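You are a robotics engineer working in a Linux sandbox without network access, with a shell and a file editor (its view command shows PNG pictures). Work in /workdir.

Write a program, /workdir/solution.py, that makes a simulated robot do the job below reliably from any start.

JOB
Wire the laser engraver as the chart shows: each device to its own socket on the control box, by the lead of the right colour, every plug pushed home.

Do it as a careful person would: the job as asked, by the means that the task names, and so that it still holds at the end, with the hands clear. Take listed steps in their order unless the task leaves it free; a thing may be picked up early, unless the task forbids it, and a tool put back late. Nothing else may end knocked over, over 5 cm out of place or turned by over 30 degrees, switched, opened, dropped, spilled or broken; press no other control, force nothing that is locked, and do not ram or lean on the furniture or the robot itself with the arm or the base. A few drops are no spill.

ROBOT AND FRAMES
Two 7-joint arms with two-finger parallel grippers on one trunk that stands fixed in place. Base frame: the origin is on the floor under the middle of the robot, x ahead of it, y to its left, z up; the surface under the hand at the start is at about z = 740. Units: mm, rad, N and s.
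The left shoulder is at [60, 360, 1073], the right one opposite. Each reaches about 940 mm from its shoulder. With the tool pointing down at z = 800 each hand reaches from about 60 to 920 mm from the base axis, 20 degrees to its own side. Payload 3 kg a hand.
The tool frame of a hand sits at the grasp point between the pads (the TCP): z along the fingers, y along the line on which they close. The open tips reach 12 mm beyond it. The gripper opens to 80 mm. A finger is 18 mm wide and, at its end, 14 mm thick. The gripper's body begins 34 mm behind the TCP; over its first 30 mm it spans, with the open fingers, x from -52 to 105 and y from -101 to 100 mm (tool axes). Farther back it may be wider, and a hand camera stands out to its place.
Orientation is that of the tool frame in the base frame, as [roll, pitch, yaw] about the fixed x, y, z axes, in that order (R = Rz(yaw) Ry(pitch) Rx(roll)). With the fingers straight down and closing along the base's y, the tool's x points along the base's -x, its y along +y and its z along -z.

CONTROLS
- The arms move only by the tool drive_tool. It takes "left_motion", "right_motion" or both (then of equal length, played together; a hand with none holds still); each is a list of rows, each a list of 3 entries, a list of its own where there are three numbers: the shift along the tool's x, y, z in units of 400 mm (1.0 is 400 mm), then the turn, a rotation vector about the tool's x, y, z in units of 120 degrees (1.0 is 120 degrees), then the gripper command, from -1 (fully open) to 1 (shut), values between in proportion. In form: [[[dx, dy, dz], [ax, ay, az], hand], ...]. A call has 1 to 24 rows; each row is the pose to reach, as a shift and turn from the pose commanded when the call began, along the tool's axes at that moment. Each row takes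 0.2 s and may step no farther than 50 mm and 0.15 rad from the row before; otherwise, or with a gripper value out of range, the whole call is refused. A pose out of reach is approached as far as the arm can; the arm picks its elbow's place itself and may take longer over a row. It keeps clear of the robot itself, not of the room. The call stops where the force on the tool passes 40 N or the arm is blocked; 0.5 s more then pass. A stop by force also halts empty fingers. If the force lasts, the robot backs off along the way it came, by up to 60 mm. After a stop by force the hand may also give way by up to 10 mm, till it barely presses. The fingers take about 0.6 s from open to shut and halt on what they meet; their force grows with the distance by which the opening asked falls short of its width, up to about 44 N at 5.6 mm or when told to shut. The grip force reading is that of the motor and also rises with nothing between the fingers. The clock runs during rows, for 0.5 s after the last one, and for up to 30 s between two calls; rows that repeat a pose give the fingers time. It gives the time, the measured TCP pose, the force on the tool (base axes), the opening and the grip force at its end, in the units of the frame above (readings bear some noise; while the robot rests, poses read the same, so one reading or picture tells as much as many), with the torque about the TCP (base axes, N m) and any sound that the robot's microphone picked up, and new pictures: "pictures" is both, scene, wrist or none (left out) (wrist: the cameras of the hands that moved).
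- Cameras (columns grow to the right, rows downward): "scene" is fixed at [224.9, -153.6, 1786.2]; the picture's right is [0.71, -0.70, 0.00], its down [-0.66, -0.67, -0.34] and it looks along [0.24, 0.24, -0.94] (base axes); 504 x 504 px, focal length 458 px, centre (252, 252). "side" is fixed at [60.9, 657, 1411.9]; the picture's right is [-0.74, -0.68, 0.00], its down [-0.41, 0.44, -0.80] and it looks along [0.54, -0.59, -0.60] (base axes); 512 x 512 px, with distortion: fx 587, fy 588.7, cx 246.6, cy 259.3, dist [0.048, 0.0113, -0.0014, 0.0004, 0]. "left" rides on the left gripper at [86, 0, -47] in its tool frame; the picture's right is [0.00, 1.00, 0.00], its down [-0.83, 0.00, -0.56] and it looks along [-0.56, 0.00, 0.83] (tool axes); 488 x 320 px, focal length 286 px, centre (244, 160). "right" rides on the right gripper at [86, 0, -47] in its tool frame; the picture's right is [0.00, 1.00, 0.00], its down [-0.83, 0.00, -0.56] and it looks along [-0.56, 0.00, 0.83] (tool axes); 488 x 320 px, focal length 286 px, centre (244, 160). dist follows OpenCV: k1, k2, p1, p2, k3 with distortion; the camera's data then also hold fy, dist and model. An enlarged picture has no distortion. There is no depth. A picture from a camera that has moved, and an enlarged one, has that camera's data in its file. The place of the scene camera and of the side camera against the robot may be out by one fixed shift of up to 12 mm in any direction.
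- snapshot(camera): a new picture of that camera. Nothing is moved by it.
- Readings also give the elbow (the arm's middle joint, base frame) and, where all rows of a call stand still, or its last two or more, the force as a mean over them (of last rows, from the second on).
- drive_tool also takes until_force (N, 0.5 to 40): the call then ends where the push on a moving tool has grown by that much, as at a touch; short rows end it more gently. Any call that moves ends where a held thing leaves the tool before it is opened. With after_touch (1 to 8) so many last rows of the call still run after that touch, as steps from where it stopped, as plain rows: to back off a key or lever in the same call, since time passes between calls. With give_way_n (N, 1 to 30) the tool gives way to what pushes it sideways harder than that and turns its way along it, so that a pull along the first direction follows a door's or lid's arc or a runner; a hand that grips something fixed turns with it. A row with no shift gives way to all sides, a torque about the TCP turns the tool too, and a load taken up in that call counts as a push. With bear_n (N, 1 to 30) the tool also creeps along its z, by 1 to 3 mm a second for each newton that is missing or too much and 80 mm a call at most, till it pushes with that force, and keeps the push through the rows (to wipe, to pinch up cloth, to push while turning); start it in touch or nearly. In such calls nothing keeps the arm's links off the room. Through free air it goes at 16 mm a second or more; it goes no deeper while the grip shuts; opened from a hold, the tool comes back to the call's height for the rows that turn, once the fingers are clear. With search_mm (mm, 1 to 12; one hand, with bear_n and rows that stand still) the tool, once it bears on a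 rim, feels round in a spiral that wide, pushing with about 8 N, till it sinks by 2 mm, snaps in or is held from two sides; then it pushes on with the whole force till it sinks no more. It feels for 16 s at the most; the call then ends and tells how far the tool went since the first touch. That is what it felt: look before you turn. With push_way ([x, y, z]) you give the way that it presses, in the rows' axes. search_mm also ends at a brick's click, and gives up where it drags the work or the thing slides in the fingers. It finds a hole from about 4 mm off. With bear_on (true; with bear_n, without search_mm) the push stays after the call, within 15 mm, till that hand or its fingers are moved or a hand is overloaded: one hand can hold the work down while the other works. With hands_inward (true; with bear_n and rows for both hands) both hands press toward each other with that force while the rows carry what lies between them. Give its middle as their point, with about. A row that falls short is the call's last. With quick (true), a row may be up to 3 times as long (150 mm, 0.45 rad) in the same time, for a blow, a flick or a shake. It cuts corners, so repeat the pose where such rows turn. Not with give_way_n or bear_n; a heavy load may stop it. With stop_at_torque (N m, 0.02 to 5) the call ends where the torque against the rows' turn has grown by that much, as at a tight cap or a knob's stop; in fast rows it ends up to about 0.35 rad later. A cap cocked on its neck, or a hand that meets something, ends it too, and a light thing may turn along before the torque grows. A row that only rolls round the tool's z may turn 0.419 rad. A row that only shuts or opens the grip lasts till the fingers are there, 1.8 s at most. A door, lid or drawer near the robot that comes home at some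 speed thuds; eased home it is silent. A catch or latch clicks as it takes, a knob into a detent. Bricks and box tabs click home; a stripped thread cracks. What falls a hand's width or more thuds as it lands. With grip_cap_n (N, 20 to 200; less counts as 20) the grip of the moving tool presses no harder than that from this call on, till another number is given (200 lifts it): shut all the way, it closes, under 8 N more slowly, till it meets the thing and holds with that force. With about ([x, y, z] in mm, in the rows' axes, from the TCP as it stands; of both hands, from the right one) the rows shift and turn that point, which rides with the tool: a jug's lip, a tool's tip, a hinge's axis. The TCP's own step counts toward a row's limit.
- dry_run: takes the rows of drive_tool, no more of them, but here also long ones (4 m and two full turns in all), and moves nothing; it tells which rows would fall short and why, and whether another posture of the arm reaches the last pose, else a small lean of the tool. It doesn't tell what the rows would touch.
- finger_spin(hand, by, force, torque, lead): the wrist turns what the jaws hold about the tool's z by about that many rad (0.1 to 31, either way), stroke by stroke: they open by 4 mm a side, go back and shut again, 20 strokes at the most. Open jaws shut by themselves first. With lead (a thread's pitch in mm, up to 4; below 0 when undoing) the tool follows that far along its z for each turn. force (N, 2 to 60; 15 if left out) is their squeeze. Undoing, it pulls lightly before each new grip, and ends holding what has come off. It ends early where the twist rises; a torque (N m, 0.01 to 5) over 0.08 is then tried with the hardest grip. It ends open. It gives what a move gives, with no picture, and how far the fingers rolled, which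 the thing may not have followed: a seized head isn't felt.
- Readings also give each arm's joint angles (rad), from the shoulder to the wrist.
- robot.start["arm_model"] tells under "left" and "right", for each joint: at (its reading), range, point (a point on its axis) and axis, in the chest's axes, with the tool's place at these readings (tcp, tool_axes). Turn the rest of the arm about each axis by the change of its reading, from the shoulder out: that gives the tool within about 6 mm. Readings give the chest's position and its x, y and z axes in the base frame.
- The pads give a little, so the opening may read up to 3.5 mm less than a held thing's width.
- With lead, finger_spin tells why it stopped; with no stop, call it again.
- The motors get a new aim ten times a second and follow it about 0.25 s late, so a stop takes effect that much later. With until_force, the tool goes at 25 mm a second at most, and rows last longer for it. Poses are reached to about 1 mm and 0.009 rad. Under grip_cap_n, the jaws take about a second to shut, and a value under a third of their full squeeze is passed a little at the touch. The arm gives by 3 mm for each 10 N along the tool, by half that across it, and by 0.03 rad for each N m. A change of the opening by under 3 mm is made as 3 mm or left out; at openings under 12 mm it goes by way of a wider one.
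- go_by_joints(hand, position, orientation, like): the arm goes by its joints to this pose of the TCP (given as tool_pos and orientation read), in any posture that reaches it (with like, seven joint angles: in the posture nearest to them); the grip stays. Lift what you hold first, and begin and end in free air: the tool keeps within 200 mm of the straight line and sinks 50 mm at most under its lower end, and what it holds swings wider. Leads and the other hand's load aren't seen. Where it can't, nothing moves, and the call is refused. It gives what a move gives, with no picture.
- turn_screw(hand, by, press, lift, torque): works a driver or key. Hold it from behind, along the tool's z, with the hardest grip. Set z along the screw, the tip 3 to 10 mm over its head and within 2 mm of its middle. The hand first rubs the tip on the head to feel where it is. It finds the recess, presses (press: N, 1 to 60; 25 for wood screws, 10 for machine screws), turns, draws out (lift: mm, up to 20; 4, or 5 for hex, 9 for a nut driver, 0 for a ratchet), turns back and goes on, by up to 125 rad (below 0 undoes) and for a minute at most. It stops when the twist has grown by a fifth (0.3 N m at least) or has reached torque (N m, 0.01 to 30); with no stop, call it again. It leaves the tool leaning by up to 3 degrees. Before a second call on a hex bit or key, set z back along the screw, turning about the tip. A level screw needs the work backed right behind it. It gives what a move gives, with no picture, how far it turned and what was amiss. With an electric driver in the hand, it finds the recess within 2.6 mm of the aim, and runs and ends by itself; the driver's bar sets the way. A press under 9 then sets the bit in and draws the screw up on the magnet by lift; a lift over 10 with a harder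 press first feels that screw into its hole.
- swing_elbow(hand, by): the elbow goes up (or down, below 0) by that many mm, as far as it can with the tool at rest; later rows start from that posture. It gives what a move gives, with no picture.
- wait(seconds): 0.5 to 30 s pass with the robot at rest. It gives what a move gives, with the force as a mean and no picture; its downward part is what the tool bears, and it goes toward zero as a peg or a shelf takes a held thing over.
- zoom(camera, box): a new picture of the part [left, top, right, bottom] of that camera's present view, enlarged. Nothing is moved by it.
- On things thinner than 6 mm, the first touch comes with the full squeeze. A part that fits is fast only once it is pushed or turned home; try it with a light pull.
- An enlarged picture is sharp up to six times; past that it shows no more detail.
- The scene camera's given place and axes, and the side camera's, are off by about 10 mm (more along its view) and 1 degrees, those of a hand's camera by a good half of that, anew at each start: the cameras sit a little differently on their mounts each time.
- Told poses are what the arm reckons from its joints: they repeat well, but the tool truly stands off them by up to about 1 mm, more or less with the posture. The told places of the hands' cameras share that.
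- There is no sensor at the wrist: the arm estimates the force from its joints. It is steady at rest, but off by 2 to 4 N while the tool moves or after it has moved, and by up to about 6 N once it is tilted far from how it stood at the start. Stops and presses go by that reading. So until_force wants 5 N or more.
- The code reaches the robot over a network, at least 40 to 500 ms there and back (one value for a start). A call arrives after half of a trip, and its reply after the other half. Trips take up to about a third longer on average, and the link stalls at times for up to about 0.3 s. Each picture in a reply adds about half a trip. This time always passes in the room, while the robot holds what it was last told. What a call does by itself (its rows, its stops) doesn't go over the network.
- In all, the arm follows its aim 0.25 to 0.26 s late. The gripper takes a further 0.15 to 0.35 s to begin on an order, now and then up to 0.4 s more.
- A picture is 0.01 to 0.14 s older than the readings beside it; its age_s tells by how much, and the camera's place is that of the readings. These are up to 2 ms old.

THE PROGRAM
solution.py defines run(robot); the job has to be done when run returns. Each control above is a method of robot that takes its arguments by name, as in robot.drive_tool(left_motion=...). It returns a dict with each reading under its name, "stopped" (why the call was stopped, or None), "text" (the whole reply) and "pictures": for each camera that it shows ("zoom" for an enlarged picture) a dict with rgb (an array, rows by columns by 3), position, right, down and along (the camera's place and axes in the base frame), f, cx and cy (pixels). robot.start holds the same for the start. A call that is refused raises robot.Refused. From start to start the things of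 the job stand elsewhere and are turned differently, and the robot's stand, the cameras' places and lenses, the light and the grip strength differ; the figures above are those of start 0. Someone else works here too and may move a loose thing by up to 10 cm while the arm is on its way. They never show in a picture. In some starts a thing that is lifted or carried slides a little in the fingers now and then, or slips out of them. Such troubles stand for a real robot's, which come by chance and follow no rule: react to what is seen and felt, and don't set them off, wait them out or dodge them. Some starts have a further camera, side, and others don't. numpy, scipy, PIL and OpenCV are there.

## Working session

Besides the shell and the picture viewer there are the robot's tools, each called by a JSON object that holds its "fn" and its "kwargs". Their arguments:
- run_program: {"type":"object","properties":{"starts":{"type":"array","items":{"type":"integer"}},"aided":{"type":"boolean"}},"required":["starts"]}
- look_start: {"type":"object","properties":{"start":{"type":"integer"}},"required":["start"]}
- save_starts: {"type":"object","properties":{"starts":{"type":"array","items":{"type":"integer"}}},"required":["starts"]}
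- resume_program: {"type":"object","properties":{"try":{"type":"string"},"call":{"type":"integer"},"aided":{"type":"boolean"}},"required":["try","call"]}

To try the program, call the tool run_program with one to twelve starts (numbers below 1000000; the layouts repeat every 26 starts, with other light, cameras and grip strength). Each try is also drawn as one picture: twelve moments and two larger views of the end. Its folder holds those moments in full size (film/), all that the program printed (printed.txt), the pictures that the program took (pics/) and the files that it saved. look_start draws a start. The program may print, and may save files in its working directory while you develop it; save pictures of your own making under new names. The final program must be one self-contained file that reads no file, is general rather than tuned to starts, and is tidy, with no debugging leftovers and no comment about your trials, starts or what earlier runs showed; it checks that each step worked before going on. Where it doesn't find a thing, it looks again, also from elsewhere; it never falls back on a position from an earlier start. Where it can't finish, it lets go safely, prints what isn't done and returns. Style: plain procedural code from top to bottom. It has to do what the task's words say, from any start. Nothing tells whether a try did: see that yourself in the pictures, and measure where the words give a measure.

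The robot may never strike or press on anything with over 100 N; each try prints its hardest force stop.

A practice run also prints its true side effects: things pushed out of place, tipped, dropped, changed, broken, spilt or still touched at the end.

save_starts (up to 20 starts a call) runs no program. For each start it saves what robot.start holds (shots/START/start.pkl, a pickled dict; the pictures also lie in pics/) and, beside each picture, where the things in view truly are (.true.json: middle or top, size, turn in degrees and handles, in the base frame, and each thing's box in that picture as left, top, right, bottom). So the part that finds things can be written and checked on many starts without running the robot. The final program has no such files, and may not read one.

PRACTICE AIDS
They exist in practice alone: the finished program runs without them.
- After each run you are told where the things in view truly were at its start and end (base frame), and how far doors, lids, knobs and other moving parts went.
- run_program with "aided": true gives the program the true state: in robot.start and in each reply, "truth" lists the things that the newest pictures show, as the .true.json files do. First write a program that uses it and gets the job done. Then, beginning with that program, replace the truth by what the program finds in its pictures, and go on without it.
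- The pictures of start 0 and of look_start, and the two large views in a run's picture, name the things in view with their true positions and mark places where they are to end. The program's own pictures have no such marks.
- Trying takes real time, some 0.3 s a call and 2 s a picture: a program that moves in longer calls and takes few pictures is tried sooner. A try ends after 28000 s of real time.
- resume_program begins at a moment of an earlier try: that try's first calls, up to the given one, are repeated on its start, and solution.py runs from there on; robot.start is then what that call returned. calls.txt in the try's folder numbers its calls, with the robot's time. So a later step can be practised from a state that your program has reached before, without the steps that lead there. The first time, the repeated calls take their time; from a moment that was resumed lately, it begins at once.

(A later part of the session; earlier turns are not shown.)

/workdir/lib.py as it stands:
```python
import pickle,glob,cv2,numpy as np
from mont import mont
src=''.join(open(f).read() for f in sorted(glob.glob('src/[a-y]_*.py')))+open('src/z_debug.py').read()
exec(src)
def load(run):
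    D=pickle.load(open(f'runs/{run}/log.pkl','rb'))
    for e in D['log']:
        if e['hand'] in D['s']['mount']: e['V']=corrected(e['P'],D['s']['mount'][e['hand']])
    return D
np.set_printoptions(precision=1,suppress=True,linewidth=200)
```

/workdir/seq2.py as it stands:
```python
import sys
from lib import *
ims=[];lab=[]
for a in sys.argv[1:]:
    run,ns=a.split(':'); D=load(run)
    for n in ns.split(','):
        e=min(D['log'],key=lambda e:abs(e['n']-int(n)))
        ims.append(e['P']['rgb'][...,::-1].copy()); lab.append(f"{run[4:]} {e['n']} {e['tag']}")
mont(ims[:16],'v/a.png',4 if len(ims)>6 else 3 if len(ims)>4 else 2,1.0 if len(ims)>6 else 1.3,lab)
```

{"fn": "run_program", "kwargs": {"starts": [75,63,55,62,74,70,52,57,65,67,73,61], "aided": true}}

```text
start 75: the program ran to its end; ended at 1246 s after 532 calls; force stops 0; side effects: none; picture: runs/034_start75/film.png
truly, at the start (base frame, mm): blue lead middle [581.0, 123.0, 743.0]; blue plug middle [567.0, 24.0, 747.0], turned 78.0 degrees; blue plug middle [529.0, 42.0, 747.0], turned -148.0 degrees; green lead middle [378.0, 232.0, 743.0]; green plug middle [374.0, 113.0, 747.0], turned -85.0 degrees; green plug middle [325.0, 108.0, 747.0], turned 106.0 degrees; red lead middle [450.0, 187.0, 742.0]; red plug middle [463.0, 29.0, 747.0], turned 93.0 degrees; red plug middle [420.0, 31.0, 747.0], turned -88.0 degrees; yellow lead middle [348.0, -258.0, 742.0]; yellow plug middle [372.0, -87.0, 747.0], turned -129.0 degrees; yellow plug middle [330.0, -86.0, 747.0], turned -122.0 degrees; white lead middle [437.0, -223.0, 742.0]; white plug middle [453.0, -91.0, 747.0], turned -121.0 degrees; white plug middle [412.0, -92.0, 747.0], turned -96.0 degrees; orange lead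 middle [611.0, -292.0, 743.0]
truly, at the end (base frame, mm): blue lead middle [508.0, 149.0, 761.0]; blue plug middle [601.0, 195.0, 780.0], turned -125.0 degrees; blue plug middle [601.0, 110.0, 780.0], turned -140.0 degrees; green lead middle [489.0, 185.0, 762.0]; green plug middle [601.0, 300.0, 780.0], turned -130.0 degrees; green plug middle [601.0, 70.0, 780.0], turned 171.0 degrees; red lead middle [481.0, 221.0, 766.0]; red plug middle [601.0, 405.0, 780.0], turned 163.0 degrees; red plug middle [601.0, 30.0, 780.0], turned 69.0 degrees; yellow lead middle [477.0, -227.0, 782.0]; yellow plug middle [601.0, -435.0, 830.0], turned 32.0 degrees; yellow plug middle [600.0, -10.0, 779.0], turned 130.0 degrees; white lead middle [492.0, -182.0, 773.0]; white plug middle [601.0, -305.0, 830.0], turned 43.0 degrees; white plug middle [601.0, -50.0, 780.0], turned -38.0 degrees; orange lead middle [508.0, -137.0, 761.0]
All twelve plugs are home.

start 63: the program ran to its end; ended at 1756 s after 723 calls; force stops 3, the hardest at 40 N; side effects: none; picture: runs/034_start63/film.png
truly, at the start (base frame, mm): blue lead middle [608.0, 405.0, 744.0]; blue plug middle [671.0, 327.0, 747.0], turned 59.0 degrees; blue plug middle [634.0, 314.0, 748.0], turned -61.0 degrees; green lead middle [442.0, 374.0, 743.0]; green plug middle [453.0, 247.0, 747.0], turned -131.0 degrees; green plug middle [411.0, 250.0, 747.0], turned -131.0 degrees; red lead middle [575.0, 308.0, 743.0]; red plug middle [626.0, 158.0, 747.0], turned -12.0 degrees; red plug middle [587.0, 145.0, 747.0], turned -55.0 degrees; yellow lead middle [459.0, -177.0, 743.0]; yellow plug middle [474.0, -10.0, 747.0], turned 102.0 degrees; yellow plug middle [395.0, -6.0,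 748.0], turned -73.0 degrees; white lead middle [454.0, -42.0, 744.0]; white plug middle [529.0, 58.0, 747.0], turned -73.0 degrees; white plug middle [480.0, 98.0, 747.0], turned -39.0 degrees; orange lead middle [576.0, -99.0, 743.0]
truly, at the end (base frame, mm): blue lead middle [615.0, 322.0, 761.0]; blue plug middle [700.0, 345.0, 780.0], turned 91.0 degrees; blue plug middle [700.0, 260.0, 780.0], turned 104.0 degrees; green lead middle [590.0, 337.0, 763.0]; green plug middle [701.0, 450.0, 780.0], turned 93.0 degrees; green plug middle [701.0, 220.0, 781.0], turned 60.0 degrees; red lead middle [612.0, 345.0, 764.0]; red plug middle [701.0, 555.0, 780.0], turned 97.0 degrees; red plug middle [700.0, 180.0, 781.0], turned -90.0 degrees; yellow lead middle [656.0, -238.0, 785.0]; yellow plug middle [694.0, -377.0, 700.0], turned -161.0 degrees; yellow plug middle [701.0, -285.0, 830.0], turned -90.0 degrees; white lead middle [609.0, -53.0, 782.0]; white plug middle [700.0, -155.0, 829.0], turned -4.0 degrees; white plug middle [701.0, 100.0, 780.0], turned -52.0 degrees; orange lead middle [609.0, 14.0, 761.0]
Not done: no plug in X on the control box

start 55: the program ran to its end; ended at 1628 s after 704 calls; force stops 2, the hardest at 40 N; side effects: none; picture: runs/034_start55/film.png
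truly, at the start (base frame, mm): blue lead middle [722.0, 185.0, 743.0]; blue plug middle [697.0, 90.0, 747.0], turned -129.0 degrees; blue plug middle [659.0, 110.0, 747.0], turned -122.0 degrees; green lead middle [538.0, 289.0, 743.0]; green plug middle [509.0, 164.0, 747.0], turned -2.0 degrees; green plug middle [470.0, 180.0, 747.0], turned 78.0 degrees; red lead middle [530.0, 207.0, 745.0]; red plug middle [587.0, 61.0, 747.0], turned -103.0 degrees; red plug middle [546.0, 51.0, 747.0], turned -115.0 degrees; yellow lead middle [477.0, -104.0, 742.0]; yellow plug middle [499.0, 68.0, 747.0], turned -128.0 degrees; yellow plug middle [457.0, 68.0, 747.0], turned -121.0 degrees; white lead middle [640.0, -214.0, 742.0]; white plug middle [658.0, -82.0, 747.0], turned -122.0 degrees; white plug middle [616.0, -83.0, 747.0], turned -96.0 degrees; orange lead middle [748.0, -166.0, 743.0]
truly, at the end (base frame, mm): blue lead middle [658.0, 205.0, 760.0]; blue plug middle [751.0, 245.0, 780.0], turned -150.0 degrees; blue plug middle [751.0, 160.0, 780.0], turned -92.0 degrees; green lead middle [646.0, 244.0, 773.0]; green plug middle [751.0, 350.0, 780.0], turned 172.0 degrees; green plug middle [751.0, 120.0, 780.0], turned 28.0 degrees; red lead middle [627.0, 264.0, 754.0]; red plug middle [751.0, 455.0, 780.0], turned 128.0 degrees; red plug middle [751.0, 80.0, 780.0], turned -114.0 degrees; yellow lead middle [626.0, -178.0, 774.0]; yellow plug middle [751.0, -385.0, 830.0], turned 46.0 degrees; yellow plug middle [751.0, 40.0, 780.0], turned -90.0 degrees; white lead middle [662.0, -133.0, 777.0]; white plug middle [751.0, 0.0, 780.0], turned -57.0 degrees; white plug middle [751.0, -255.0, 830.0], turned -3.0 degrees; orange lead middle [660.0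, -93.0, 761.0]
All twelve plugs are home.

start 62: the program ran to its end; ended at 1169 s after 522 calls; force stops 0; side effects: none; picture: runs/034_start62/film.png
truly, at the start (base frame, mm): blue lead middle [731.0, 199.0, 743.0]; blue plug middle [726.0, 100.0, 747.0], turned 96.0 degrees; blue plug middle [686.0, 113.0, 747.0], turned -171.0 degrees; green lead middle [467.0, 314.0, 743.0]; green plug middle [504.0, 191.0, 747.0], turned -119.0 degrees; green plug middle [462.0, 186.0, 747.0], turned -119.0 degrees; red lead middle [651.0, 199.0, 742.0]; red plug middle [609.0, 44.0, 747.0], turned -126.0 degrees; red plug middle [570.0, 61.0, 747.0], turned -164.0 degrees; yellow lead middle [527.0, -160.0, 742.0]; yellow plug middle [515.0, 12.0, 747.0], turned -133.0 degrees; yellow plug middle [474.0, 4.0, 747.0], turned -131.0 degrees; white lead middle [597.0, -196.0, 743.0]; white plug middle [590.0, -63.0, 747.0], turned 3.0 degrees; white plug middle [549.0, -72.0, 747.0], turned 11.0 degrees; orange lead middle [648.0, -203.0, 744.0]
truly, at the end (base frame, mm): blue lead middle [659.0, 208.0, 760.0]; blue plug middle [751.0, 245.0, 780.0], turned -176.0 degrees; blue plug middle [751.0, 160.0, 780.0], turned 163.0 degrees; green lead middle [639.0, 236.0, 762.0]; green plug middle [751.0, 350.0, 780.0], turned 159.0 degrees; green plug middle [751.0, 120.0, 780.0], turned 173.0 degrees; red lead middle [634.0, 273.0, 767.0]; red plug middle [751.0, 455.0, 780.0], turned 108.0 degrees; red plug middle [751.0, 80.0, 780.0], turned 2.0 degrees; yellow lead middle [627.0, -178.0, 783.0]; yellow plug middle [751.0, -385.0, 830.0], turned 34.0 degrees; yellow plug middle [751.0, 40.0, 780.0], turned 121.0 degrees; white lead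 middle [684.0, -127.0, 774.0]; white plug middle [751.0, -255.0, 830.0], turned 6.0 degrees; white plug middle [750.0, 0.0, 779.0], turned -92.0 degrees; orange lead middle [660.0, -102.0, 778.0]
All twelve plugs are home.

start 74: the program ran to its end; ended at 1562 s after 624 calls; force stops 2, the hardest at 40 N; side effects: none; picture: runs/034_start74/film.png
truly, at the start (base frame, mm): blue lead middle [725.0, 219.0, 743.0]; blue plug middle [699.0, 123.0, 747.0], turned 68.0 degrees; blue plug middle [663.0, 145.0, 747.0], turned -172.0 degrees; green lead middle [522.0, 129.0, 743.0]; green plug middle [524.0, 1.0, 747.0], turned -115.0 degrees; green plug middle [482.0, 8.0, 747.0], turned -130.0 degrees; red lead middle [546.0, 301.0, 742.0]; red plug middle [609.0, 154.0, 747.0], turned -83.0 degrees; red plug middle [570.0, 142.0, 747.0], turned -50.0 degrees; yellow lead middle [532.0, -124.0, 745.0]; yellow plug middle [626.0, 16.0, 747.0], turned -120.0 degrees; yellow plug middle [591.0, 39.0, 747.0], turned 68.0 degrees; white lead middle [610.0, -181.0, 742.0]; white plug middle [586.0, -49.0, 747.0], turned -167.0 degrees; white plug middle [548.0, -66.0, 747.0], turned 164.0 degrees; orange lead middle [728.0, -241.0, 743.0]
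truly, at the end (base frame, mm): blue lead middle [667.0, 157.0, 761.0]; blue plug middle [751.0, 110.0, 780.0], turned 105.0 degrees; blue plug middle [751.0, 195.0, 780.0], turned -167.0 degrees; green lead middle [640.0, 187.0, 759.0]; green plug middle [751.0, 300.0, 780.0], turned -143.0 degrees; green plug middle [751.0, 70.0, 780.0], turned -43.0 degrees; red lead middle [629.0, 218.0, 754.0]; red plug middle [751.0, 405.0, 780.0], turned -167.0 degrees; red plug middle [751.0, 30.0, 780.0], turned -95.0 degrees; yellow lead middle [638.0, -214.0, 774.0]; yellow plug middle [751.0, -435.0, 830.0], turned 20.0 degrees; yellow plug middle [751.0, -10.0, 780.0], turned -41.0 degrees; white lead middle [644.0, -192.0, 776.0]; white plug middle [751.0, -305.0, 830.0], turned 3.0 degrees; white plug middle [751.0, -50.0, 780.0], turned -173.0 degrees; orange lead middle [659.0, -141.0, 760.0]
All twelve plugs are home.

start 70: the program ran to its end; ended at 1590 s after 590 calls; force stops 1, the hardest at 40 N; side effects: none; picture: runs/034_start70/film.png
truly, at the start (base frame, mm): blue lead middle [639.0, 267.0, 745.0]; blue plug middle [702.0, 192.0, 747.0], turned -62.0 degrees; blue plug middle [665.0, 171.0, 747.0], turned -62.0 degrees; green lead middle [523.0, 331.0, 743.0]; green plug middle [523.0, 203.0, 747.0], turned -136.0 degrees; green plug middle [482.0, 210.0, 747.0], turned -136.0 degrees; red lead middle [640.0, 258.0, 743.0]; red plug middle [598.0, 103.0, 747.0], turned 67.0 degrees; red plug middle [559.0, 120.0, 747.0], turned -98.0 degrees; yellow lead middle [524.0, -115.0, 742.0]; yellow plug middle [503.0, 57.0, 747.0], turned 155.0 degrees; yellow plug middle [462.0, 46.0, 747.0], turned -95.0 degrees; white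 lead middle [599.0, -159.0, 742.0]; white plug middle [599.0, -26.0, 747.0], turned -94.0 degrees; white plug middle [558.0, -33.0, 747.0], turned 45.0 degrees; orange lead middle [695.0, -65.0, 743.0]
truly, at the end (base frame, mm): blue lead middle [661.0, 249.0, 762.0]; blue plug middle [751.0, 295.0, 780.0], turned -173.0 degrees; blue plug middle [751.0, 210.0, 780.0], turned -122.0 degrees; green lead middle [640.0, 286.0, 759.0]; green plug middle [751.0, 400.0, 780.0], turned -162.0 degrees; green plug middle [751.0, 170.0, 780.0], turned -126.0 degrees; red lead middle [687.0, 298.0, 766.0]; red plug middle [751.0, 505.0, 780.0], turned 167.0 degrees; red plug middle [751.0, 130.0, 780.0], turned 59.0 degrees; yellow lead middle [627.0, -127.0, 783.0]; yellow plug middle [751.0, -335.0, 830.0], turned 23.0 degrees; yellow plug middle [751.0, 90.0, 780.0], turned 151.0 degrees; white lead middle [661.0, -82.0, 780.0]; white plug middle [751.0, 50.0, 780.0], turned -5.0 degrees; white plug middle [751.0, -205.0, 830.0], turned 26.0 degrees; orange lead middle [658.0, -37.0, 760.0]
All twelve plugs are home.

start 52: the program ran to its end; ended at 1235 s after 536 calls; force stops 0; side effects: none; picture: runs/034_start52/film.png
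truly, at the start (base frame, mm): blue lead middle [513.0, 109.0, 743.0]; blue plug middle [552.0, 19.0, 747.0], turned -91.0 degrees; blue plug middle [511.0, 11.0, 747.0], turned -83.0 degrees; green lead middle [304.0, 216.0, 742.0]; green plug middle [352.0, 97.0, 747.0], turned -147.0 degrees; green plug middle [310.0, 88.0, 747.0], turned -166.0 degrees; red lead middle [380.0, 190.0, 742.0]; red plug middle [427.0, 36.0, 747.0], turned -93.0 degrees; red plug middle [386.0, 29.0, 747.0], turned -133.0 degrees; yellow lead middle [388.0, -283.0, 742.0]; yellow plug middle [367.0, -111.0, 747.0], turned -115.0 degrees; yellow plug middle [326.0, -121.0, 747.0], turned -107.0 degrees; white lead middle [440.0, -218.0, 742.0]; white plug middle [448.0, -85.0, 747.0], turned -118.0 degrees; white plug middle [406.0, -89.0, 747.0], turned -92.0 degrees; orange lead middle [528.0, -277.0, 743.0]
truly, at the end (base frame, mm): blue lead middle [508.0, 155.0, 761.0]; blue plug middle [601.0, 195.0, 780.0], turned -65.0 degrees; blue plug middle [601.0, 110.0, 780.0], turned -113.0 degrees; green lead middle [487.0, 159.0, 755.0]; green plug middle [596.0, 282.0, 747.0], turned 42.0 degrees; green plug middle [601.0, 69.0, 780.0], turned -113.0 degrees; red lead middle [480.0, 220.0, 767.0]; red plug middle [601.0, 405.0, 780.0], turned -164.0 degrees; red plug middle [601.0, 30.0, 780.0], turned 69.0 degrees; yellow lead middle [476.0, -227.0, 782.0]; yellow plug middle [601.0, -435.0, 830.0], turned 56.0 degrees; yellow plug middle [601.0, -10.0, 780.0], turned 127.0 degrees; white lead middle [491.0, -186.0, 780.0]; white plug middle [601.0, -305.0, 830.0], turned -33.0 degrees; white plug middle [601.0, -50.0, 780.0], turned -90.0 degrees; orange lead middle [508.0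, -137.0, 761.0]
All twelve plugs are home.

start 57: the program ran to its end; ended at 2242 s after 1216 calls; force stops 1, the hardest at 40 N; side effects: none; picture: runs/034_start57/film.png
truly, at the start (base frame, mm): blue lead middle [594.0, 119.0, 743.0]; blue plug middle [647.0, 37.0, 747.0], turned -30.0 degrees; blue plug middle [608.0, 22.0, 747.0], turned -68.0 degrees; green lead middle [485.0, 129.0, 743.0]; green plug middle [457.0, 5.0, 747.0], turned -156.0 degrees; green plug middle [418.0, 20.0, 747.0], turned -164.0 degrees; red lead middle [574.0, 111.0, 743.0]; red plug middle [594.0, -48.0, 747.0], turned -179.0 degrees; red plug middle [552.0, -49.0, 747.0], turned 171.0 degrees; yellow lead middle [490.0, -372.0, 742.0]; yellow plug middle [473.0, -200.0, 747.0], turned -108.0 degrees; yellow plug middle [432.0, -209.0, 747.0], turned -122.0 degrees; white lead middle [541.0, -309.0, 742.0]; white plug middle [556.0, -177.0, 747.0], turned -95.0 degrees; white plug middle [514.0, -178.0, 747.0], turned 66.0 degrees; orange lead middle [678.0, -256.0, 743.0]
truly, at the end (base frame, mm): blue lead middle [619.0, 129.0, 761.0]; blue plug middle [701.0, 145.0, 780.0], turned -94.0 degrees; blue plug middle [701.0, 60.0, 780.0], turned -127.0 degrees; green lead middle [591.0, 136.0, 758.0]; green plug middle [701.0, 250.0, 780.0], turned 135.0 degrees; green plug middle [701.0, 20.0, 780.0], turned -131.0 degrees; red lead middle [618.0, 158.0, 755.0]; red plug middle [701.0, 355.0, 780.0], turned -167.0 degrees; red plug middle [701.0, -20.0, 780.0], turned 12.0 degrees; yellow lead middle [577.0, -277.0, 783.0]; yellow plug middle [701.0, -485.0, 830.0], turned 80.0 degrees; yellow plug middle [701.0, -60.0, 780.0], turned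 141.0 degrees; white lead middle [616.0, -240.0, 780.0]; white plug middle [701.0, -100.0, 780.0], turned -58.0 degrees; white plug middle [701.0, -355.0, 830.0], turned 73.0 degrees; orange lead middle [608.0, -188.0, 760.0]
All twelve plugs are home.

start 65: the program ran to its end; ended at 1318 s after 533 calls; force stops 0; side effects: none; picture: runs/034_start65/film.png
truly, at the start (base frame, mm): blue lead middle [731.0, 233.0, 743.0]; blue plug middle [717.0, 134.0, 747.0], turned 78.0 degrees; blue plug middle [679.0, 152.0, 747.0], turned -149.0 degrees; green lead middle [433.0, 138.0, 741.0]; green plug middle [511.0, 37.0, 747.0], turned -157.0 degrees; green plug middle [474.0, 17.0, 747.0], turned -122.0 degrees; red lead middle [608.0, 164.0, 742.0]; red plug middle [599.0, 1.0, 747.0], turned 84.0 degrees; red plug middle [561.0, 19.0, 747.0], turned -105.0 degrees; yellow lead middle [543.0, -355.0, 742.0]; yellow plug middle [520.0, -184.0, 747.0], turned -114.0 degrees; yellow plug middle [480.0, -194.0, 747.0], turned -107.0 degrees; white lead middle [636.0, -317.0, 743.0]; white plug middle [656.0, -186.0, 747.0], turned -90.0 degrees; white plug middle [615.0, -186.0, 747.0], turned -163.0 degrees; orange lead middle [659.0, -196.0, 754.0]
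truly, at the end (base frame, mm): blue lead middle [658.0, 149.0, 760.0]; blue plug middle [751.0, 195.0, 780.0], turned -179.0 degrees; blue plug middle [751.0, 110.0, 780.0], turned -163.0 degrees; green lead middle [640.0, 187.0, 761.0]; green plug middle [751.0, 300.0, 780.0], turned -167.0 degrees; green plug middle [751.0, 70.0, 780.0], turned 101.0 degrees; red lead middle [634.0, 218.0, 767.0]; red plug middle [751.0, 405.0, 780.0], turned 172.0 degrees; red plug middle [751.0, 30.0, 780.0], turned 32.0 degrees; yellow lead middle [627.0, -227.0, 782.0]; yellow plug middle [751.0, -435.0, 830.0], turned 37.0 degrees; yellow plug middle [751.0, -10.0, 780.0], turned 135.0 degrees; white lead middle [643.0, -183.0, 773.0]; white plug middle [751.0, -305.0, 830.0], turned 27.0 degrees; white plug middle [751.0, -50.0, 780.0], turned -55.0 degrees; orange lead middle [675.0, -159.0, 765.0]
All twelve plugs are home.

start 67: the program ran to its end; ended at 1368 s after 629 calls; force stops 2, the hardest at 62 N; side effects: none; picture: runs/034_start67/film.png
truly, at the start (base frame, mm): blue lead middle [643.0, 94.0, 743.0]; blue plug middle [651.0, -3.0, 747.0], turned -110.0 degrees; blue plug middle [609.0, 2.0, 747.0], turned -102.0 degrees; green lead middle [487.0, 147.0, 743.0]; green plug middle [459.0, 22.0, 747.0], turned -165.0 degrees; green plug middle [420.0, 38.0, 747.0], turned 172.0 degrees; red lead middle [485.0, 100.0, 746.0]; red plug middle [507.0, -54.0, 747.0], turned -98.0 degrees; red plug middle [465.0, -52.0, 747.0], turned -82.0 degrees; yellow lead middle [540.0, -374.0, 742.0]; yellow plug middle [568.0, -204.0, 747.0], turned -162.0 degrees; yellow plug middle [526.0, -202.0, 747.0], turned -163.0 degrees;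 white lead middle [531.0, -260.0, 743.0]; white plug middle [542.0, -127.0, 747.0], turned 180.0 degrees; white plug middle [500.0, -132.0, 747.0], turned -168.0 degrees; orange lead middle [641.0, -300.0, 743.0]
truly, at the end (base frame, mm): blue lead middle [608.0, 106.0, 760.0]; blue plug middle [701.0, 145.0, 780.0], turned -131.0 degrees; blue plug middle [701.0, 60.0, 780.0], turned -135.0 degrees; green lead middle [590.0, 138.0, 766.0]; green plug middle [701.0, 250.0, 780.0], turned -140.0 degrees; green plug middle [701.0, 20.0, 780.0], turned -89.0 degrees; red lead middle [579.0, 163.0, 756.0]; red plug middle [701.0, 355.0, 780.0], turned 173.0 degrees; red plug middle [700.0, -20.0, 780.0], turned -59.0 degrees; yellow lead middle [602.0, -274.0, 777.0]; yellow plug middle [701.0, -60.0, 780.0], turned -42.0 degrees; yellow plug middle [701.0, -485.0, 830.0], turned 67.0 degrees; white lead middle [595.0, -236.0, 780.0]; white plug middle [701.0, -355.0, 830.0], turned 41.0 degrees; white plug middle [701.0, -100.0, 780.0], turned -90.0 degrees; orange lead middle [608.0, -187.0, 760.0]
All twelve plugs are home.

start 73: the program ran to its end; ended at 1250 s after 560 calls; force stops 0; side effects: none; picture: runs/034_start73/film.png
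truly, at the start (base frame, mm): blue lead middle [675.0, 263.0, 743.0]; blue plug middle [649.0, 167.0, 747.0], turned 59.0 degrees; blue plug middle [612.0, 188.0, 747.0], turned 147.0 degrees; green lead middle [452.0, 275.0, 743.0]; green plug middle [468.0, 148.0, 747.0], turned -128.0 degrees; green plug middle [426.0, 150.0, 747.0], turned -129.0 degrees; red lead middle [527.0, 236.0, 742.0]; red plug middle [570.0, 82.0, 747.0], turned -95.0 degrees; red plug middle [528.0, 76.0, 747.0], turned -133.0 degrees; yellow lead middle [408.0, -200.0, 742.0]; yellow plug middle [470.0, -39.0, 747.0], turned -34.0 degrees; yellow plug middle [429.0, -29.0, 747.0], turned -29.0 degrees; white lead middle [541.0, -138.0, 742.0]; white plug middle [557.0, -6.0, 747.0], turned -121.0 degrees; white plug middle [515.0, -8.0, 747.0], turned -95.0 degrees; orange lead middle [611.0, -220.0, 743.0]
truly, at the end (base frame, mm): blue lead middle [610.0, 212.0, 759.0]; blue plug middle [701.0, 245.0, 780.0], turned 127.0 degrees; blue plug middle [701.0, 160.0, 780.0], turned 168.0 degrees; green lead middle [589.0, 236.0, 762.0]; green plug middle [701.0, 350.0, 780.0], turned 131.0 degrees; green plug middle [701.0, 120.0, 780.0], turned -167.0 degrees; red lead middle [582.0, 271.0, 767.0]; red plug middle [701.0, 455.0, 780.0], turned 138.0 degrees; red plug middle [701.0, 80.0, 780.0], turned 35.0 degrees; yellow lead middle [578.0, -176.0, 769.0]; yellow plug middle [701.0, -385.0, 830.0], turned -17.0 degrees; yellow plug middle [701.0, 40.0, 780.0], turned -62.0 degrees; white lead middle [593.0, -133.0, 773.0]; white plug middle [701.0, -255.0, 830.0], turned 33.0 degrees; white plug middle [701.0, 0.0, 780.0], turned 49.0 degrees; orange lead middle [608.0, -87.0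, 760.0]
All twelve plugs are home.

start 61: the program ran to its end; ended at 1251 s after 536 calls; force stops 0; side effects: none; picture: runs/034_start61/film.png
truly, at the start (base frame, mm): blue lead middle [558.0, 138.0, 743.0]; blue plug middle [628.0, 69.0, 747.0], turned -72.0 degrees; blue plug middle [593.0, 46.0, 747.0], turned -63.0 degrees; green lead middle [430.0, 127.0, 743.0]; green plug middle [456.0, 1.0, 747.0], turned -124.0 degrees; green plug middle [414.0, 0.0, 747.0], turned -124.0 degrees; red lead middle [587.0, 121.0, 743.0]; red plug middle [660.0, -18.0, 747.0], turned -70.0 degrees; red plug middle [621.0, -32.0, 747.0], turned -70.0 degrees; yellow lead middle [467.0, -179.0, 742.0]; yellow plug middle [551.0, -33.0, 747.0], turned 59.0 degrees; yellow plug middle [514.0, -13.0, 747.0], turned 70.0 degrees; white lead middle [504.0, -264.0, 742.0]; white plug middle [544.0, -137.0, 747.0], turned -132.0 degrees; white plug middle [502.0, -131.0, 747.0], turned -155.0 degrees; orange lead middle [707.0, -262.0, 743.0]
truly, at the end (base frame, mm): blue lead middle [608.0, 106.0, 761.0]; blue plug middle [701.0, 145.0, 780.0], turned -150.0 degrees; blue plug middle [701.0, 60.0, 780.0], turned -100.0 degrees; green lead middle [590.0, 136.0, 759.0]; green plug middle [701.0, 250.0, 780.0], turned -151.0 degrees; green plug middle [700.0, 20.0, 781.0], turned -24.0 degrees; red lead middle [576.0, 169.0, 753.0]; red plug middle [701.0, 355.0, 780.0], turned -171.0 degrees; red plug middle [701.0, -20.0, 780.0], turned -109.0 degrees; yellow lead middle [580.0, -275.0, 768.0]; yellow plug middle [701.0, -485.0, 830.0], turned 23.0 degrees; yellow plug middle [701.0, -60.0, 780.0], turned -61.0 degrees; white lead middle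 [591.0, -230.0, 775.0]; white plug middle [701.0, -355.0, 830.0], turned 9.0 degrees; white plug middle [701.0, -100.0, 780.0], turned -47.0 degrees; orange lead middle [608.0, -188.0, 760.0]
All twelve plugs are home.
```

```bash
cd /workdir; python3 brief.py 034_start52 | tail -7 | cut -c1-250; grep -n "again\|CAUGHT\|push on" runs/034_start52/debug.txt | tail -26 | head -14 | cut -c1-150
```

```text
#292 white(224,-99,100d,0.83) pinch put[39,7]g27.0
#309 white(181,-91,100d,0.72) grip g13.0/10.8 | LASER-box snap d7.5
#333 green(263,85,-80d,0.69) grip entry45 g13.0/9.8 | FAN-dev snap d7.4
#358 green(296,76,-120d,0.71) grip g13.0/11.0 | FAN-box snap d6.9
#382 yellow(250,-123,90d,0.63) grip g13.0/11.7 | X-dev snap d7.9
#405 yellow(307,-142,110d,0.71) grip g13.0/10.7 | X-box snap d6.4 UNTWIST True [2.606, -0.939, -1.773, 1.9
again POWER-box:13.4 FAN-box:13.4 AIR-box:13.4 AIR-dev:13.4 FAN-dev:13.4 POWER-dev:13.4 X-box:13.4 LASER-box:13.4 Y-box:13.4 Y-dev:13.4 LASER-dev:13.4 X-dev:13.4
148:[984 #429] again POWER on the control box 13.40
150:[987 #431] push on None [-27.5, 8.0, 9.2]
152:[1004 #438] again FAN on the control box 13.40
154:[1008 #440] push on None [-30.0, 5.2, 9.2]
156:[1026 #447] again AIR on the control box 13.40
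158:[1029 #449] push on None [-29.5, 5.1, 8.3]
160:[1048 #456] again AIR on the device 13.40
162:[1051 #458] push on None [-29.5, -1.5, 8.1]
164:[1070 #465] again FAN on the device 13.40
166:[1073 #467] push on None [-31.6, -2.2, 10.7]
167:[1091 #474] again POWER on the device 13.40
169:[1094 #476] push on None [-31.1, 0.1, 9.2]
171:[1116 #484] again X on the control box 13.40
173:[1119 #486] push on None [-27.5, -6.3, 7.2]
```

```bash
cd /workdir && python3 brief.py 034_start63 | tail -16 | cut -c1-330
```

```text
  survey#439 9 yellow(127,-110,0d,0.49)
#439 yellow(127,-110,0d,0.49) grip entry40 no grip 0.00 MISS#459[-9,-55,-1]
  survey#468 9 yellow(100,-105,10d,0.53)
#468 yellow(100,-105,10d,0.53) grip entry90 no grip 3.70 MISS#486[-10,-56,-1]
  survey#495 9 yellow(178,-162,20d,0.73) yellow(144,-44,160d,0.39)
#495 yellow(144,-44,160d,0.39) grip hover:none hover:none hover:none MISS#511[-11,-56,-1]
  survey#520 9 yellow(178,-162,20d,0.76)
#520 yellow(178,-162,20d,0.76) grip entry40 g13.1/6.9F no grip 0.60 MISS#543[-12,-55,1]
  survey#552 9 yellow(164,-158,30d,0.52)
#552 yellow(164,-158,30d,0.52) grip entry65 g13.2/7.1F g13.1/9.1F OFF[-26.2, 0.4, 4.2]t99 | X-dev None d0.5 [2.5 -3.5 4.6] | X-dev None d0.1 [2.6 -1.3 7.2] put[-37,35]g13.0 MISS#598[-10,-57,-1]
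  survey#607 9 yellow(194,-318,-10d,0.77)
#607 yellow(194,-318,-10d,0.77) grip g13.2/6.6 g12.7/14.5 g13.0/11.7 | X-dev snap d6.5 MISS#645[-10,-56,-1]
  survey#654 9  cord hover 99.65 -248.17 32.29 200 MISS#667[-12,-56,0]
  survey#676 9  cord hover 99.01 -247.63 31.24 204 MISS#689[-11,-56,-1]
  survey#698 9  cord hover 98.87 -247.39 30.86 203 MISS#711[-13,-54,-1]
  survey#720 9  cord hover 99.26 -248.43 32.58 198
```

```bash
cd /workdir && awk '$1>=462 && $1<=484' runs/034_start52/joints.txt | sed 's/ q\[[^]]*\] e\[[^]]*\]//' | cut -c1-150; python3 brief.py 034_start63 | sed -n 12,20p | cut -c1-330; ls runs/034_start52/film
```

```text
462 l [534, 194, 929] [-1, 0, 0] F[2, 0, 0] g24.0  
463 l [574, 298, 870] [0, 14, 1] F[0, 0, 2] g24.0  
464 l [589, 300, 791] [0, 14, 1] F[-1, 0, 3] g24.0  
465 l [589, 300, 791] [0, 14, 1] F[-4, -2, 4] g13.4  
466 l [589, 300, 791] [0, 14, 1] F[-4, -2, 4] g13.0  
467 l [590, 299, 791] [0, 13, 1] F[-32, -2, 11] g13.0  
468 l [579, 299, 790] [0, 13, 1] F[1, 1, 1] g13.0 pop 
469 l [579, 299, 790] [0, 13, 1] F[1, 0, 1] g24.0  
470 l [568, 299, 838] [0, 13, 1] F[1, 0, 1] g24.0  
471 l [534, 299, 930] [0, 0, 0] F[0, -1, 0] g24.0  
472 l [575, 404, 872] [0, 5, 0] F[0, -2, 2] g24.0  
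473 l [591, 405, 791] [0, 5, 0] F[0, 1, 2] g24.0  
474 l [591, 405, 791] [0, 5, 0] F[0, 1, 2] g13.4  
475 l [591, 405, 791] [0, 5, 0] F[0, 1, 2] g13.0  
476 l [592, 404, 791] [0, 4, 0] F[-31, 0, 9] g13.0  
477 l [591, 404, 791] [0, 5, 0] F[-2, 1, 2] g13.0  
478 l [592, 405, 792] [0, 6, 0] F[0, 1, 1] g24.0  
479 l [587, 405, 841] [0, 6, 0] F[0, 0, -1] g24.0  
480 l [535, 405, 930] [0, 0, 0] F[0, 0, 0] g24.0  
481 l [420, 478, 1050] [0, 0, 0] F[1, -2, 1] g24.0  
482 r [571, -9, 871] [0, 6, -1] F[0, 2, 0] g24.0  
483 r [589, -10, 791] [0, 7, -1] F[0, 0, 1] g24.0  
484 r [588, -10, 791] [0, 7, -1] F[0, 0, 1] g13.4  
#245 red(132,-58,-50d,0.63) grip g13.0/10.9 | POWER-box None d2.7 [15.2 -0.8 3.] push:snap
#271 white(186,-101,70d,0.77) grip g13.0/11.2 | LASER-dev snap d7.7
#296 white(237,-53,90d,0.76) grip g13.0/11.4 | LASER-box snap d5.9
#320 green(261,88,-90d,0.71) grip g13.0/9.2 | FAN-dev snap d6.4
#343 green(300,90,-120d,0.71) grip g13.0/11.2 | FAN-box snap d7.1
#367 yellow(216,-132,120d,0.53) grip g13.0/12.6 OFF[-25.2, -0.6, 2.2]t96 | X-dev None d1.0 [2.4 5.6 -2.8] | X-dev None d-4.2 [-3. 2.4 -2.3] put[25,28]g2.9 MISS#403[-12,-56,-1]
  survey#404 5 yellow(123,-176,-20d,0.63) yellow(122,-190,-40d,0.61)
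#404 yellow(122,-190,-40d,0.61) pinch put[-72,-98]g13.5 MISS#430[-10,-57,-1]
  survey#439 9 yellow(127,-110,0d,0.49)
00_0s.png
01_38s.png
02_86s.png
03_129s.png
04_195s.png
05_279s.png
06_437s.png
07_608s.png
08_752s.png
09_891s.png
10_1106s.png
11_1235s.png
```

```bash
cd /workdir && sed -n '/#367\]/,/#404\]/p' runs/034_start63/debug.txt | cut -c1-200; python3 seq2.py 034_start63:365,367,369,376,382,385,388,396,398,406,425,466
```

```text
[926 #367] survey right 2 yellow(242,-117,130d,0.65) yellow(216,-132,120d,0.53)
[926 #367] choice yellow(216,-132,120d,0.53) grip 26
[932 #369] hover yellow(243,-117,130d,0.70) yellow(215,-132,125d,0.54) yellow(203,-160,-60d,0.32,cov)
[932 #369] entry 0.00 10.00
[947 #375] MISS right [506.4  18.6 765.6] [124.7   7.7  -0.4] [-1.   0.2 -4.9] [ 0.  -0.2  0.4] None [0.47, 0.65, 0.21, 2.06, 0.0, 0.44, -1.54]
[947 #375] gripped 13.00 12.60 15
[947 #376]    peek grip [-219.2  318.4  -79.8] in hand [ 17.   -0.4 -10.7] tilt 96
[975 #382]    peek before [-25.2  -0.6   2.2] in hand [ 16.7   0.  -10.7] tilt 96
[986 #383] insert X on the device None [ 2.4  5.6 -2.8] 1.00 13.10 ): the force on the to
[988 #385]    peek back [-20.2   1.4  -0.8] in hand [ 20.4  -0.4 -12.5] tilt 92
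[997 #386] insert X on the device None [-3.   2.4 -2.3] -4.20 2.90 ): the force on the to
[998 #388]    peek back [-20.2  -0.6  -2.8] in hand [ 24.5  -1.9 -13.6] tilt 98
[998 #388] put down [25.2 28.   0. ] 2.90
[1015 #390] MISS right [530.6  47.2 840.6] [0.  7.2 0.1] [ 3.7 -2.4 -0.3] [-0.2  0.3 -0.1] None [0.94, 0.54, -0.23, 2.01, 0.05, 0.51, 0.71]
[1045 #403] MISS right [567.  249.7 954.2] [  0. -22.   0.] [-11.6 -55.6  -0.7] [ 0.3 -0.  -0. ] None [0.78, 1.17, -0.04, 0.49, 0.3, 1.76, 0.76]
[1045 #404] survey right 5 yellow(123,-176,-20d,0.63) yellow(122,-190,-40d,0.61)
```

View /workdir/v/a.png

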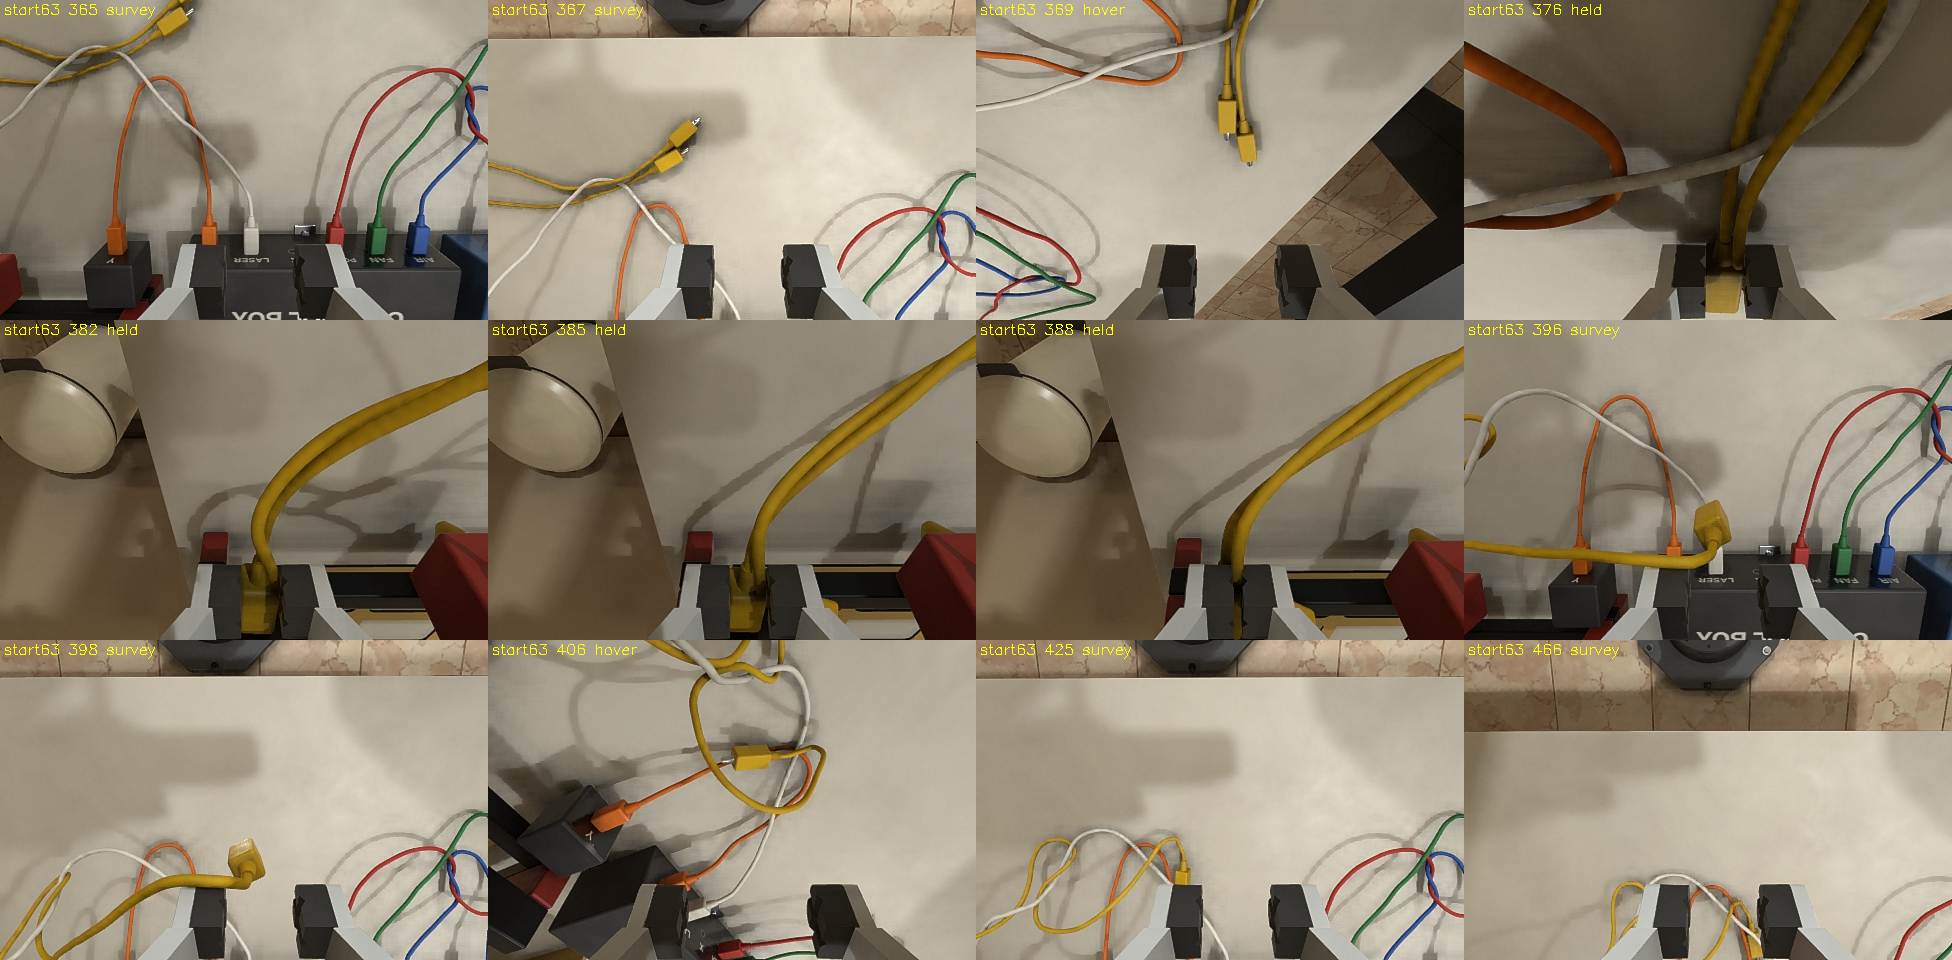

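```bash
cd /workdir && python3 brief.py 034_start57 | sed 's/ MISS#[0-9]*\[-[0-9]*,-[0-9][0-9],-*[0-9]\]//g' | cut -c1-200 | grep -v "survey#" | tail -42
```

```text
#77 blue(186,57,-110d,0.71) grip g13.3/10.0 | AIR-dev snap d21.1
#100 blue(117,124,-70d,0.68) grip g13.7/11.0 | AIR-box snap d22.2
#124 orange(37,-117,100d,0.70) pinch put[-83,21]g27.0
#141 orange(119,-98,100d,0.61) pinch put[-36,14]g27.0
#158 orange(154,-86,110d,0.71) grip g13.3/9.5 | Y-dev snap d20.9
#181 orange(81,-105,50d,0.71) pinch put[-39,21]g27.0
#198 orange(117,-85,60d,0.64) grip g13.7/7.4 g12.9/14.4 g13.3/12.6 | Y-box snap d22.6
#232 red(123,-12,-80d,0.70) grip g13.3/10.4 | POWER-dev snap d13.9
#255 red(206,-36,-90d,0.73) grip g13.3/10.8 | POWER-box snap d20.7
#293 white(217,-146,90d,0.85) pinch put[-49,28]g27.4
#324 white(267,-116,100d,0.79) grip g13.3/11.4 | LASER-dev snap d21.7
#349 white(190,-329,-150d,0.54) grip no grip 0.00
#366 white(188,-326,-150d,0.52) grip no grip 3.40
#395 white(169,-315,20d,0.49) grip
#420 white(186,-331,-150d,0.47) pinch put[-9,77]g0.0
#447 white(187,-326,-150d,0.41) pinch put[-3,63]g0.0
#461 green(259,46,-110d,0.70) grip g13.3/11.4 | FAN-dev snap d12.6
#484 green(284,81,-110d,0.70) grip g13.3/10.7 | FAN-box snap d20.0
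#522 white(185,-304,10d,0.43) grip
#547 white(184,-303,10d,0.42) pinch
#572 white(344,-244,-80d,0.45) grip hover:none hover:none hover:none
#597 white(141,-316,-10d,0.42) grip hover:none hover:none hover:none UNTWIST True [-1.501, -0.963, 1.548, 2.3
#623 white(190,-327,-160d,0.32) drag hover:none put[-1,56]g3.0 STOP#635[5,-1,9] put[47,-28]g3.0
#660 white(158,-347,-180d,0.44) grip hover:none hover:none hover:none
#687 white(164,-342,-180d,0.40) grip hover:none hover:none no grip 3.00
#721 white(175,-345,-160d,0.34) pinch put[-7,56]g0.0 UNTWIST True [-1.649, -0.84, 1.555, 2.39
#737 white(19,-348,0d,0.50) drag hover:none hover:none hover:none
#750 white(87,-351,170d,0.51) pinch hover:none hover:none hover:none
#775 white(19,-348,0d,0.46) drag hover:none hover:none hover:none
#800 white(86,-351,-10d,0.45) grip hover:none hover:none hover:none
#825 white(13,-348,0d,0.40) drag hover:none hover:none hover:none
#850 white(338,-434,-90d,0.43) grip hover:none hover:none hover:none
#877 white(87,-350,-10d,0.39) grip hover:none hover:none hover:none
#902 white(20,-348,0d,0.36) drag hover:none hover:none hover:none
#927 white(88,-351,-10d,0.35) pinch hover:none hover:none hover:none
#952 white(18,-347,0d,0.32) drag hover:none hover:none hover:none
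#977 white(87,-351,170d,0.29) pinch hover:none hover:none hover:none
#1002 white(176,-345,-160d,0.27) drag put[0,42]g3.0
#1033 white(155,-147,100d,0.49) grip hover:none entry65 g13.7/10.8 | LASER-box snap d20.6
#1062 yellow(242,-161,90d,0.64) grip g13.7/11.0 | X-dev snap d21.9
#1087 yellow(302,-177,110d,0.63) grip g13.3/10.2 | X-box snap d19.9
again POWER-box:13.7 FAN-box:13.7 AIR-box:13.7 AIR-dev:13.7 STOP#1139[-7,0,0] FAN-dev:13.3 POWER-dev:13.7 X-box:13.7 LASER-box:13.7 Y-box:13.3 Y-dev:13.7 STOP#1196[2,0,-14] LASER-dev:13.7 X-dev:13.7
```

```bash
cd /workdir && python3 brief.py 034_start67 034_start55 034_start74 034_start70 | sed 's/ MISS#[0-9]*\[-[0-9]*,-[0-9][0-9],-*[0-9]\]//g' | grep -v "survey#" | grep -Ev "grip( entry[0-9]+)? g[0-9.]+/[0-9.]+ \| [A-Za-z-]+ snap d[0-9.]+$" | grep -Ev "pinch put\[[-0-9,]+\]g[0-9.]+$" | cut -c1-260
```

```text
== 034_start67
#77 blue(152,49,-110d,0.75) grip g13.1/9.1 | AIR-dev None d4.7 [17.9 1.4 0.4] push:snap
#305 yellow(150,-165,90d,0.68) grip entry40 no grip 5.00
#318 yellow(149,-146,90d,0.51) grip entry65 no grip 5.50
#384 yellow(144,-124,90d,0.38,cov) grip entry65 g13.1/10.4 OFF[-23.1, 0.6, 1.2]t93 | X-box snap d10.2
again POWER-box:13.3 FAN-box:13.3 AIR-box:13.4 AIR-dev:13.4 FAN-dev:13.3 POWER-dev:13.4 X-box:13.4 LASER-box:13.4 Y-box:13.4 Y-dev:13.4 LASER-dev:13.4 X-dev:13.4
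== 034_start55
#141 orange(121,-96,110d,0.63) grip g13.2/7.1 g13.0/8.8 | Y-dev snap d6.0
#186 orange(124,-95,70d,0.59) grip g13.2/7.0 g13.0/10.2 | Y-box snap d7.0
#215 red(177,0,-80d,0.69) grip g13.0/11.5 | POWER-dev None d2.9 [15.6 0.4 1.4] push:snap
#266 white(128,-148,90d,0.85) pinch put[-76,-7]g27.1 STOP#274[7,0,0]
#296 white(135,-161,90d,0.64) grip hover:none
#311 white(130,-141,90d,0.63) pinch STOP#315[1,0,7]
#335 white(132,-167,-80d,0.35) grip
#360 white(135,-141,90d,0.51) grip entry45 g13.1/9.3 OFF[-59.1, 0.1, -0.8]t90 | LASER-dev None d-0.1 [31.9 2. -1.8] | LASER-dev None d-0.1 [32.2 0.1 -2.1] put[-53,7]g13.0
#423 white(188,-162,90d,0.86) grip entry45 g13.0/7.6F g12.7/13.7F g13.0/10.2F | LASER-dev snap d7.8
#506 white(139,-165,90d,0.51) drag put[-59,0]g3.0
#573 yellow(300,-25,110d,0.68) grip g13.0/10.9 | X-box None d4.0 [15.8 -0.1 1.1] push:snap
again POWER-box:13.4 FAN-box:13.4 AIR-box:13.4 AIR-dev:13.4 FAN-dev:13.4 POWER-dev:13.4 X-box:13.5 LASER-box:13.4 Y-box:13.1 Y-dev:13.4 STOP#682[-11,0,0] LASER-dev:13.4 X-dev:13.5
== 034_start74
#77 blue(97,173,-90d,0.64) pinch put[-51,49]g27.2 STOP#87[0,1,5] put[-135,0]g27.2 STOP#91[0,0,13] put[-23,-70]g27.2
#142 blue(169,143,-140d,0.74) grip g13.2/7.9 g13.0/11.0 | AIR-box None d3.2 [14.3 0.9 0.5] push:snap
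#322 red(221,115,-90d,0.72) grip g13.2/10.1 OFF[-37.4, 0.3, 0.0]t90 | POWER-box snap d6.7
again POWER-box:13.4 FAN-box:13.4 AIR-box:13.2 AIR-dev:13.4 FAN-dev:13.4 POWER-dev:13.4 X-box:13.4 LASER-box:13.4 Y-box:13.4 Y-dev:13.4 LASER-dev:13.4 X-dev:13.4
== 034_start70

#175 orange(168,-77,110d,0.72) grip g12.9/9.7 | Y-dev None d2.6 [14.8 0.6 1.1] push:snap
#247 red(270,19,-120d,0.71) grip g12.9/10.8 | POWER-box snap d6.3 MISS#284[-15,-2,-1]
#285 white(208,-144,90d,0.87) pinch put[-51,0]g13.3 MISS#315[-13,-3,1]
#347 white(174,-308,0d,0.50) grip hover:none hover:none no grip 3.10
#437 yellow(261,-54,110d,0.67) grip g12.9/11.3 | X-dev snap d6.6 MISS#457[0,-14,0]
again POWER-box:13.3 FAN-box:13.6 AIR-box:13.3 AIR-dev:13.3 FAN-dev:13.3 POWER-dev:13.6 X-box:13.3 LASER-box:13.6 Y-box:13.3 Y-dev:13.3 LASER-dev:13.3 X-dev:13.3
```

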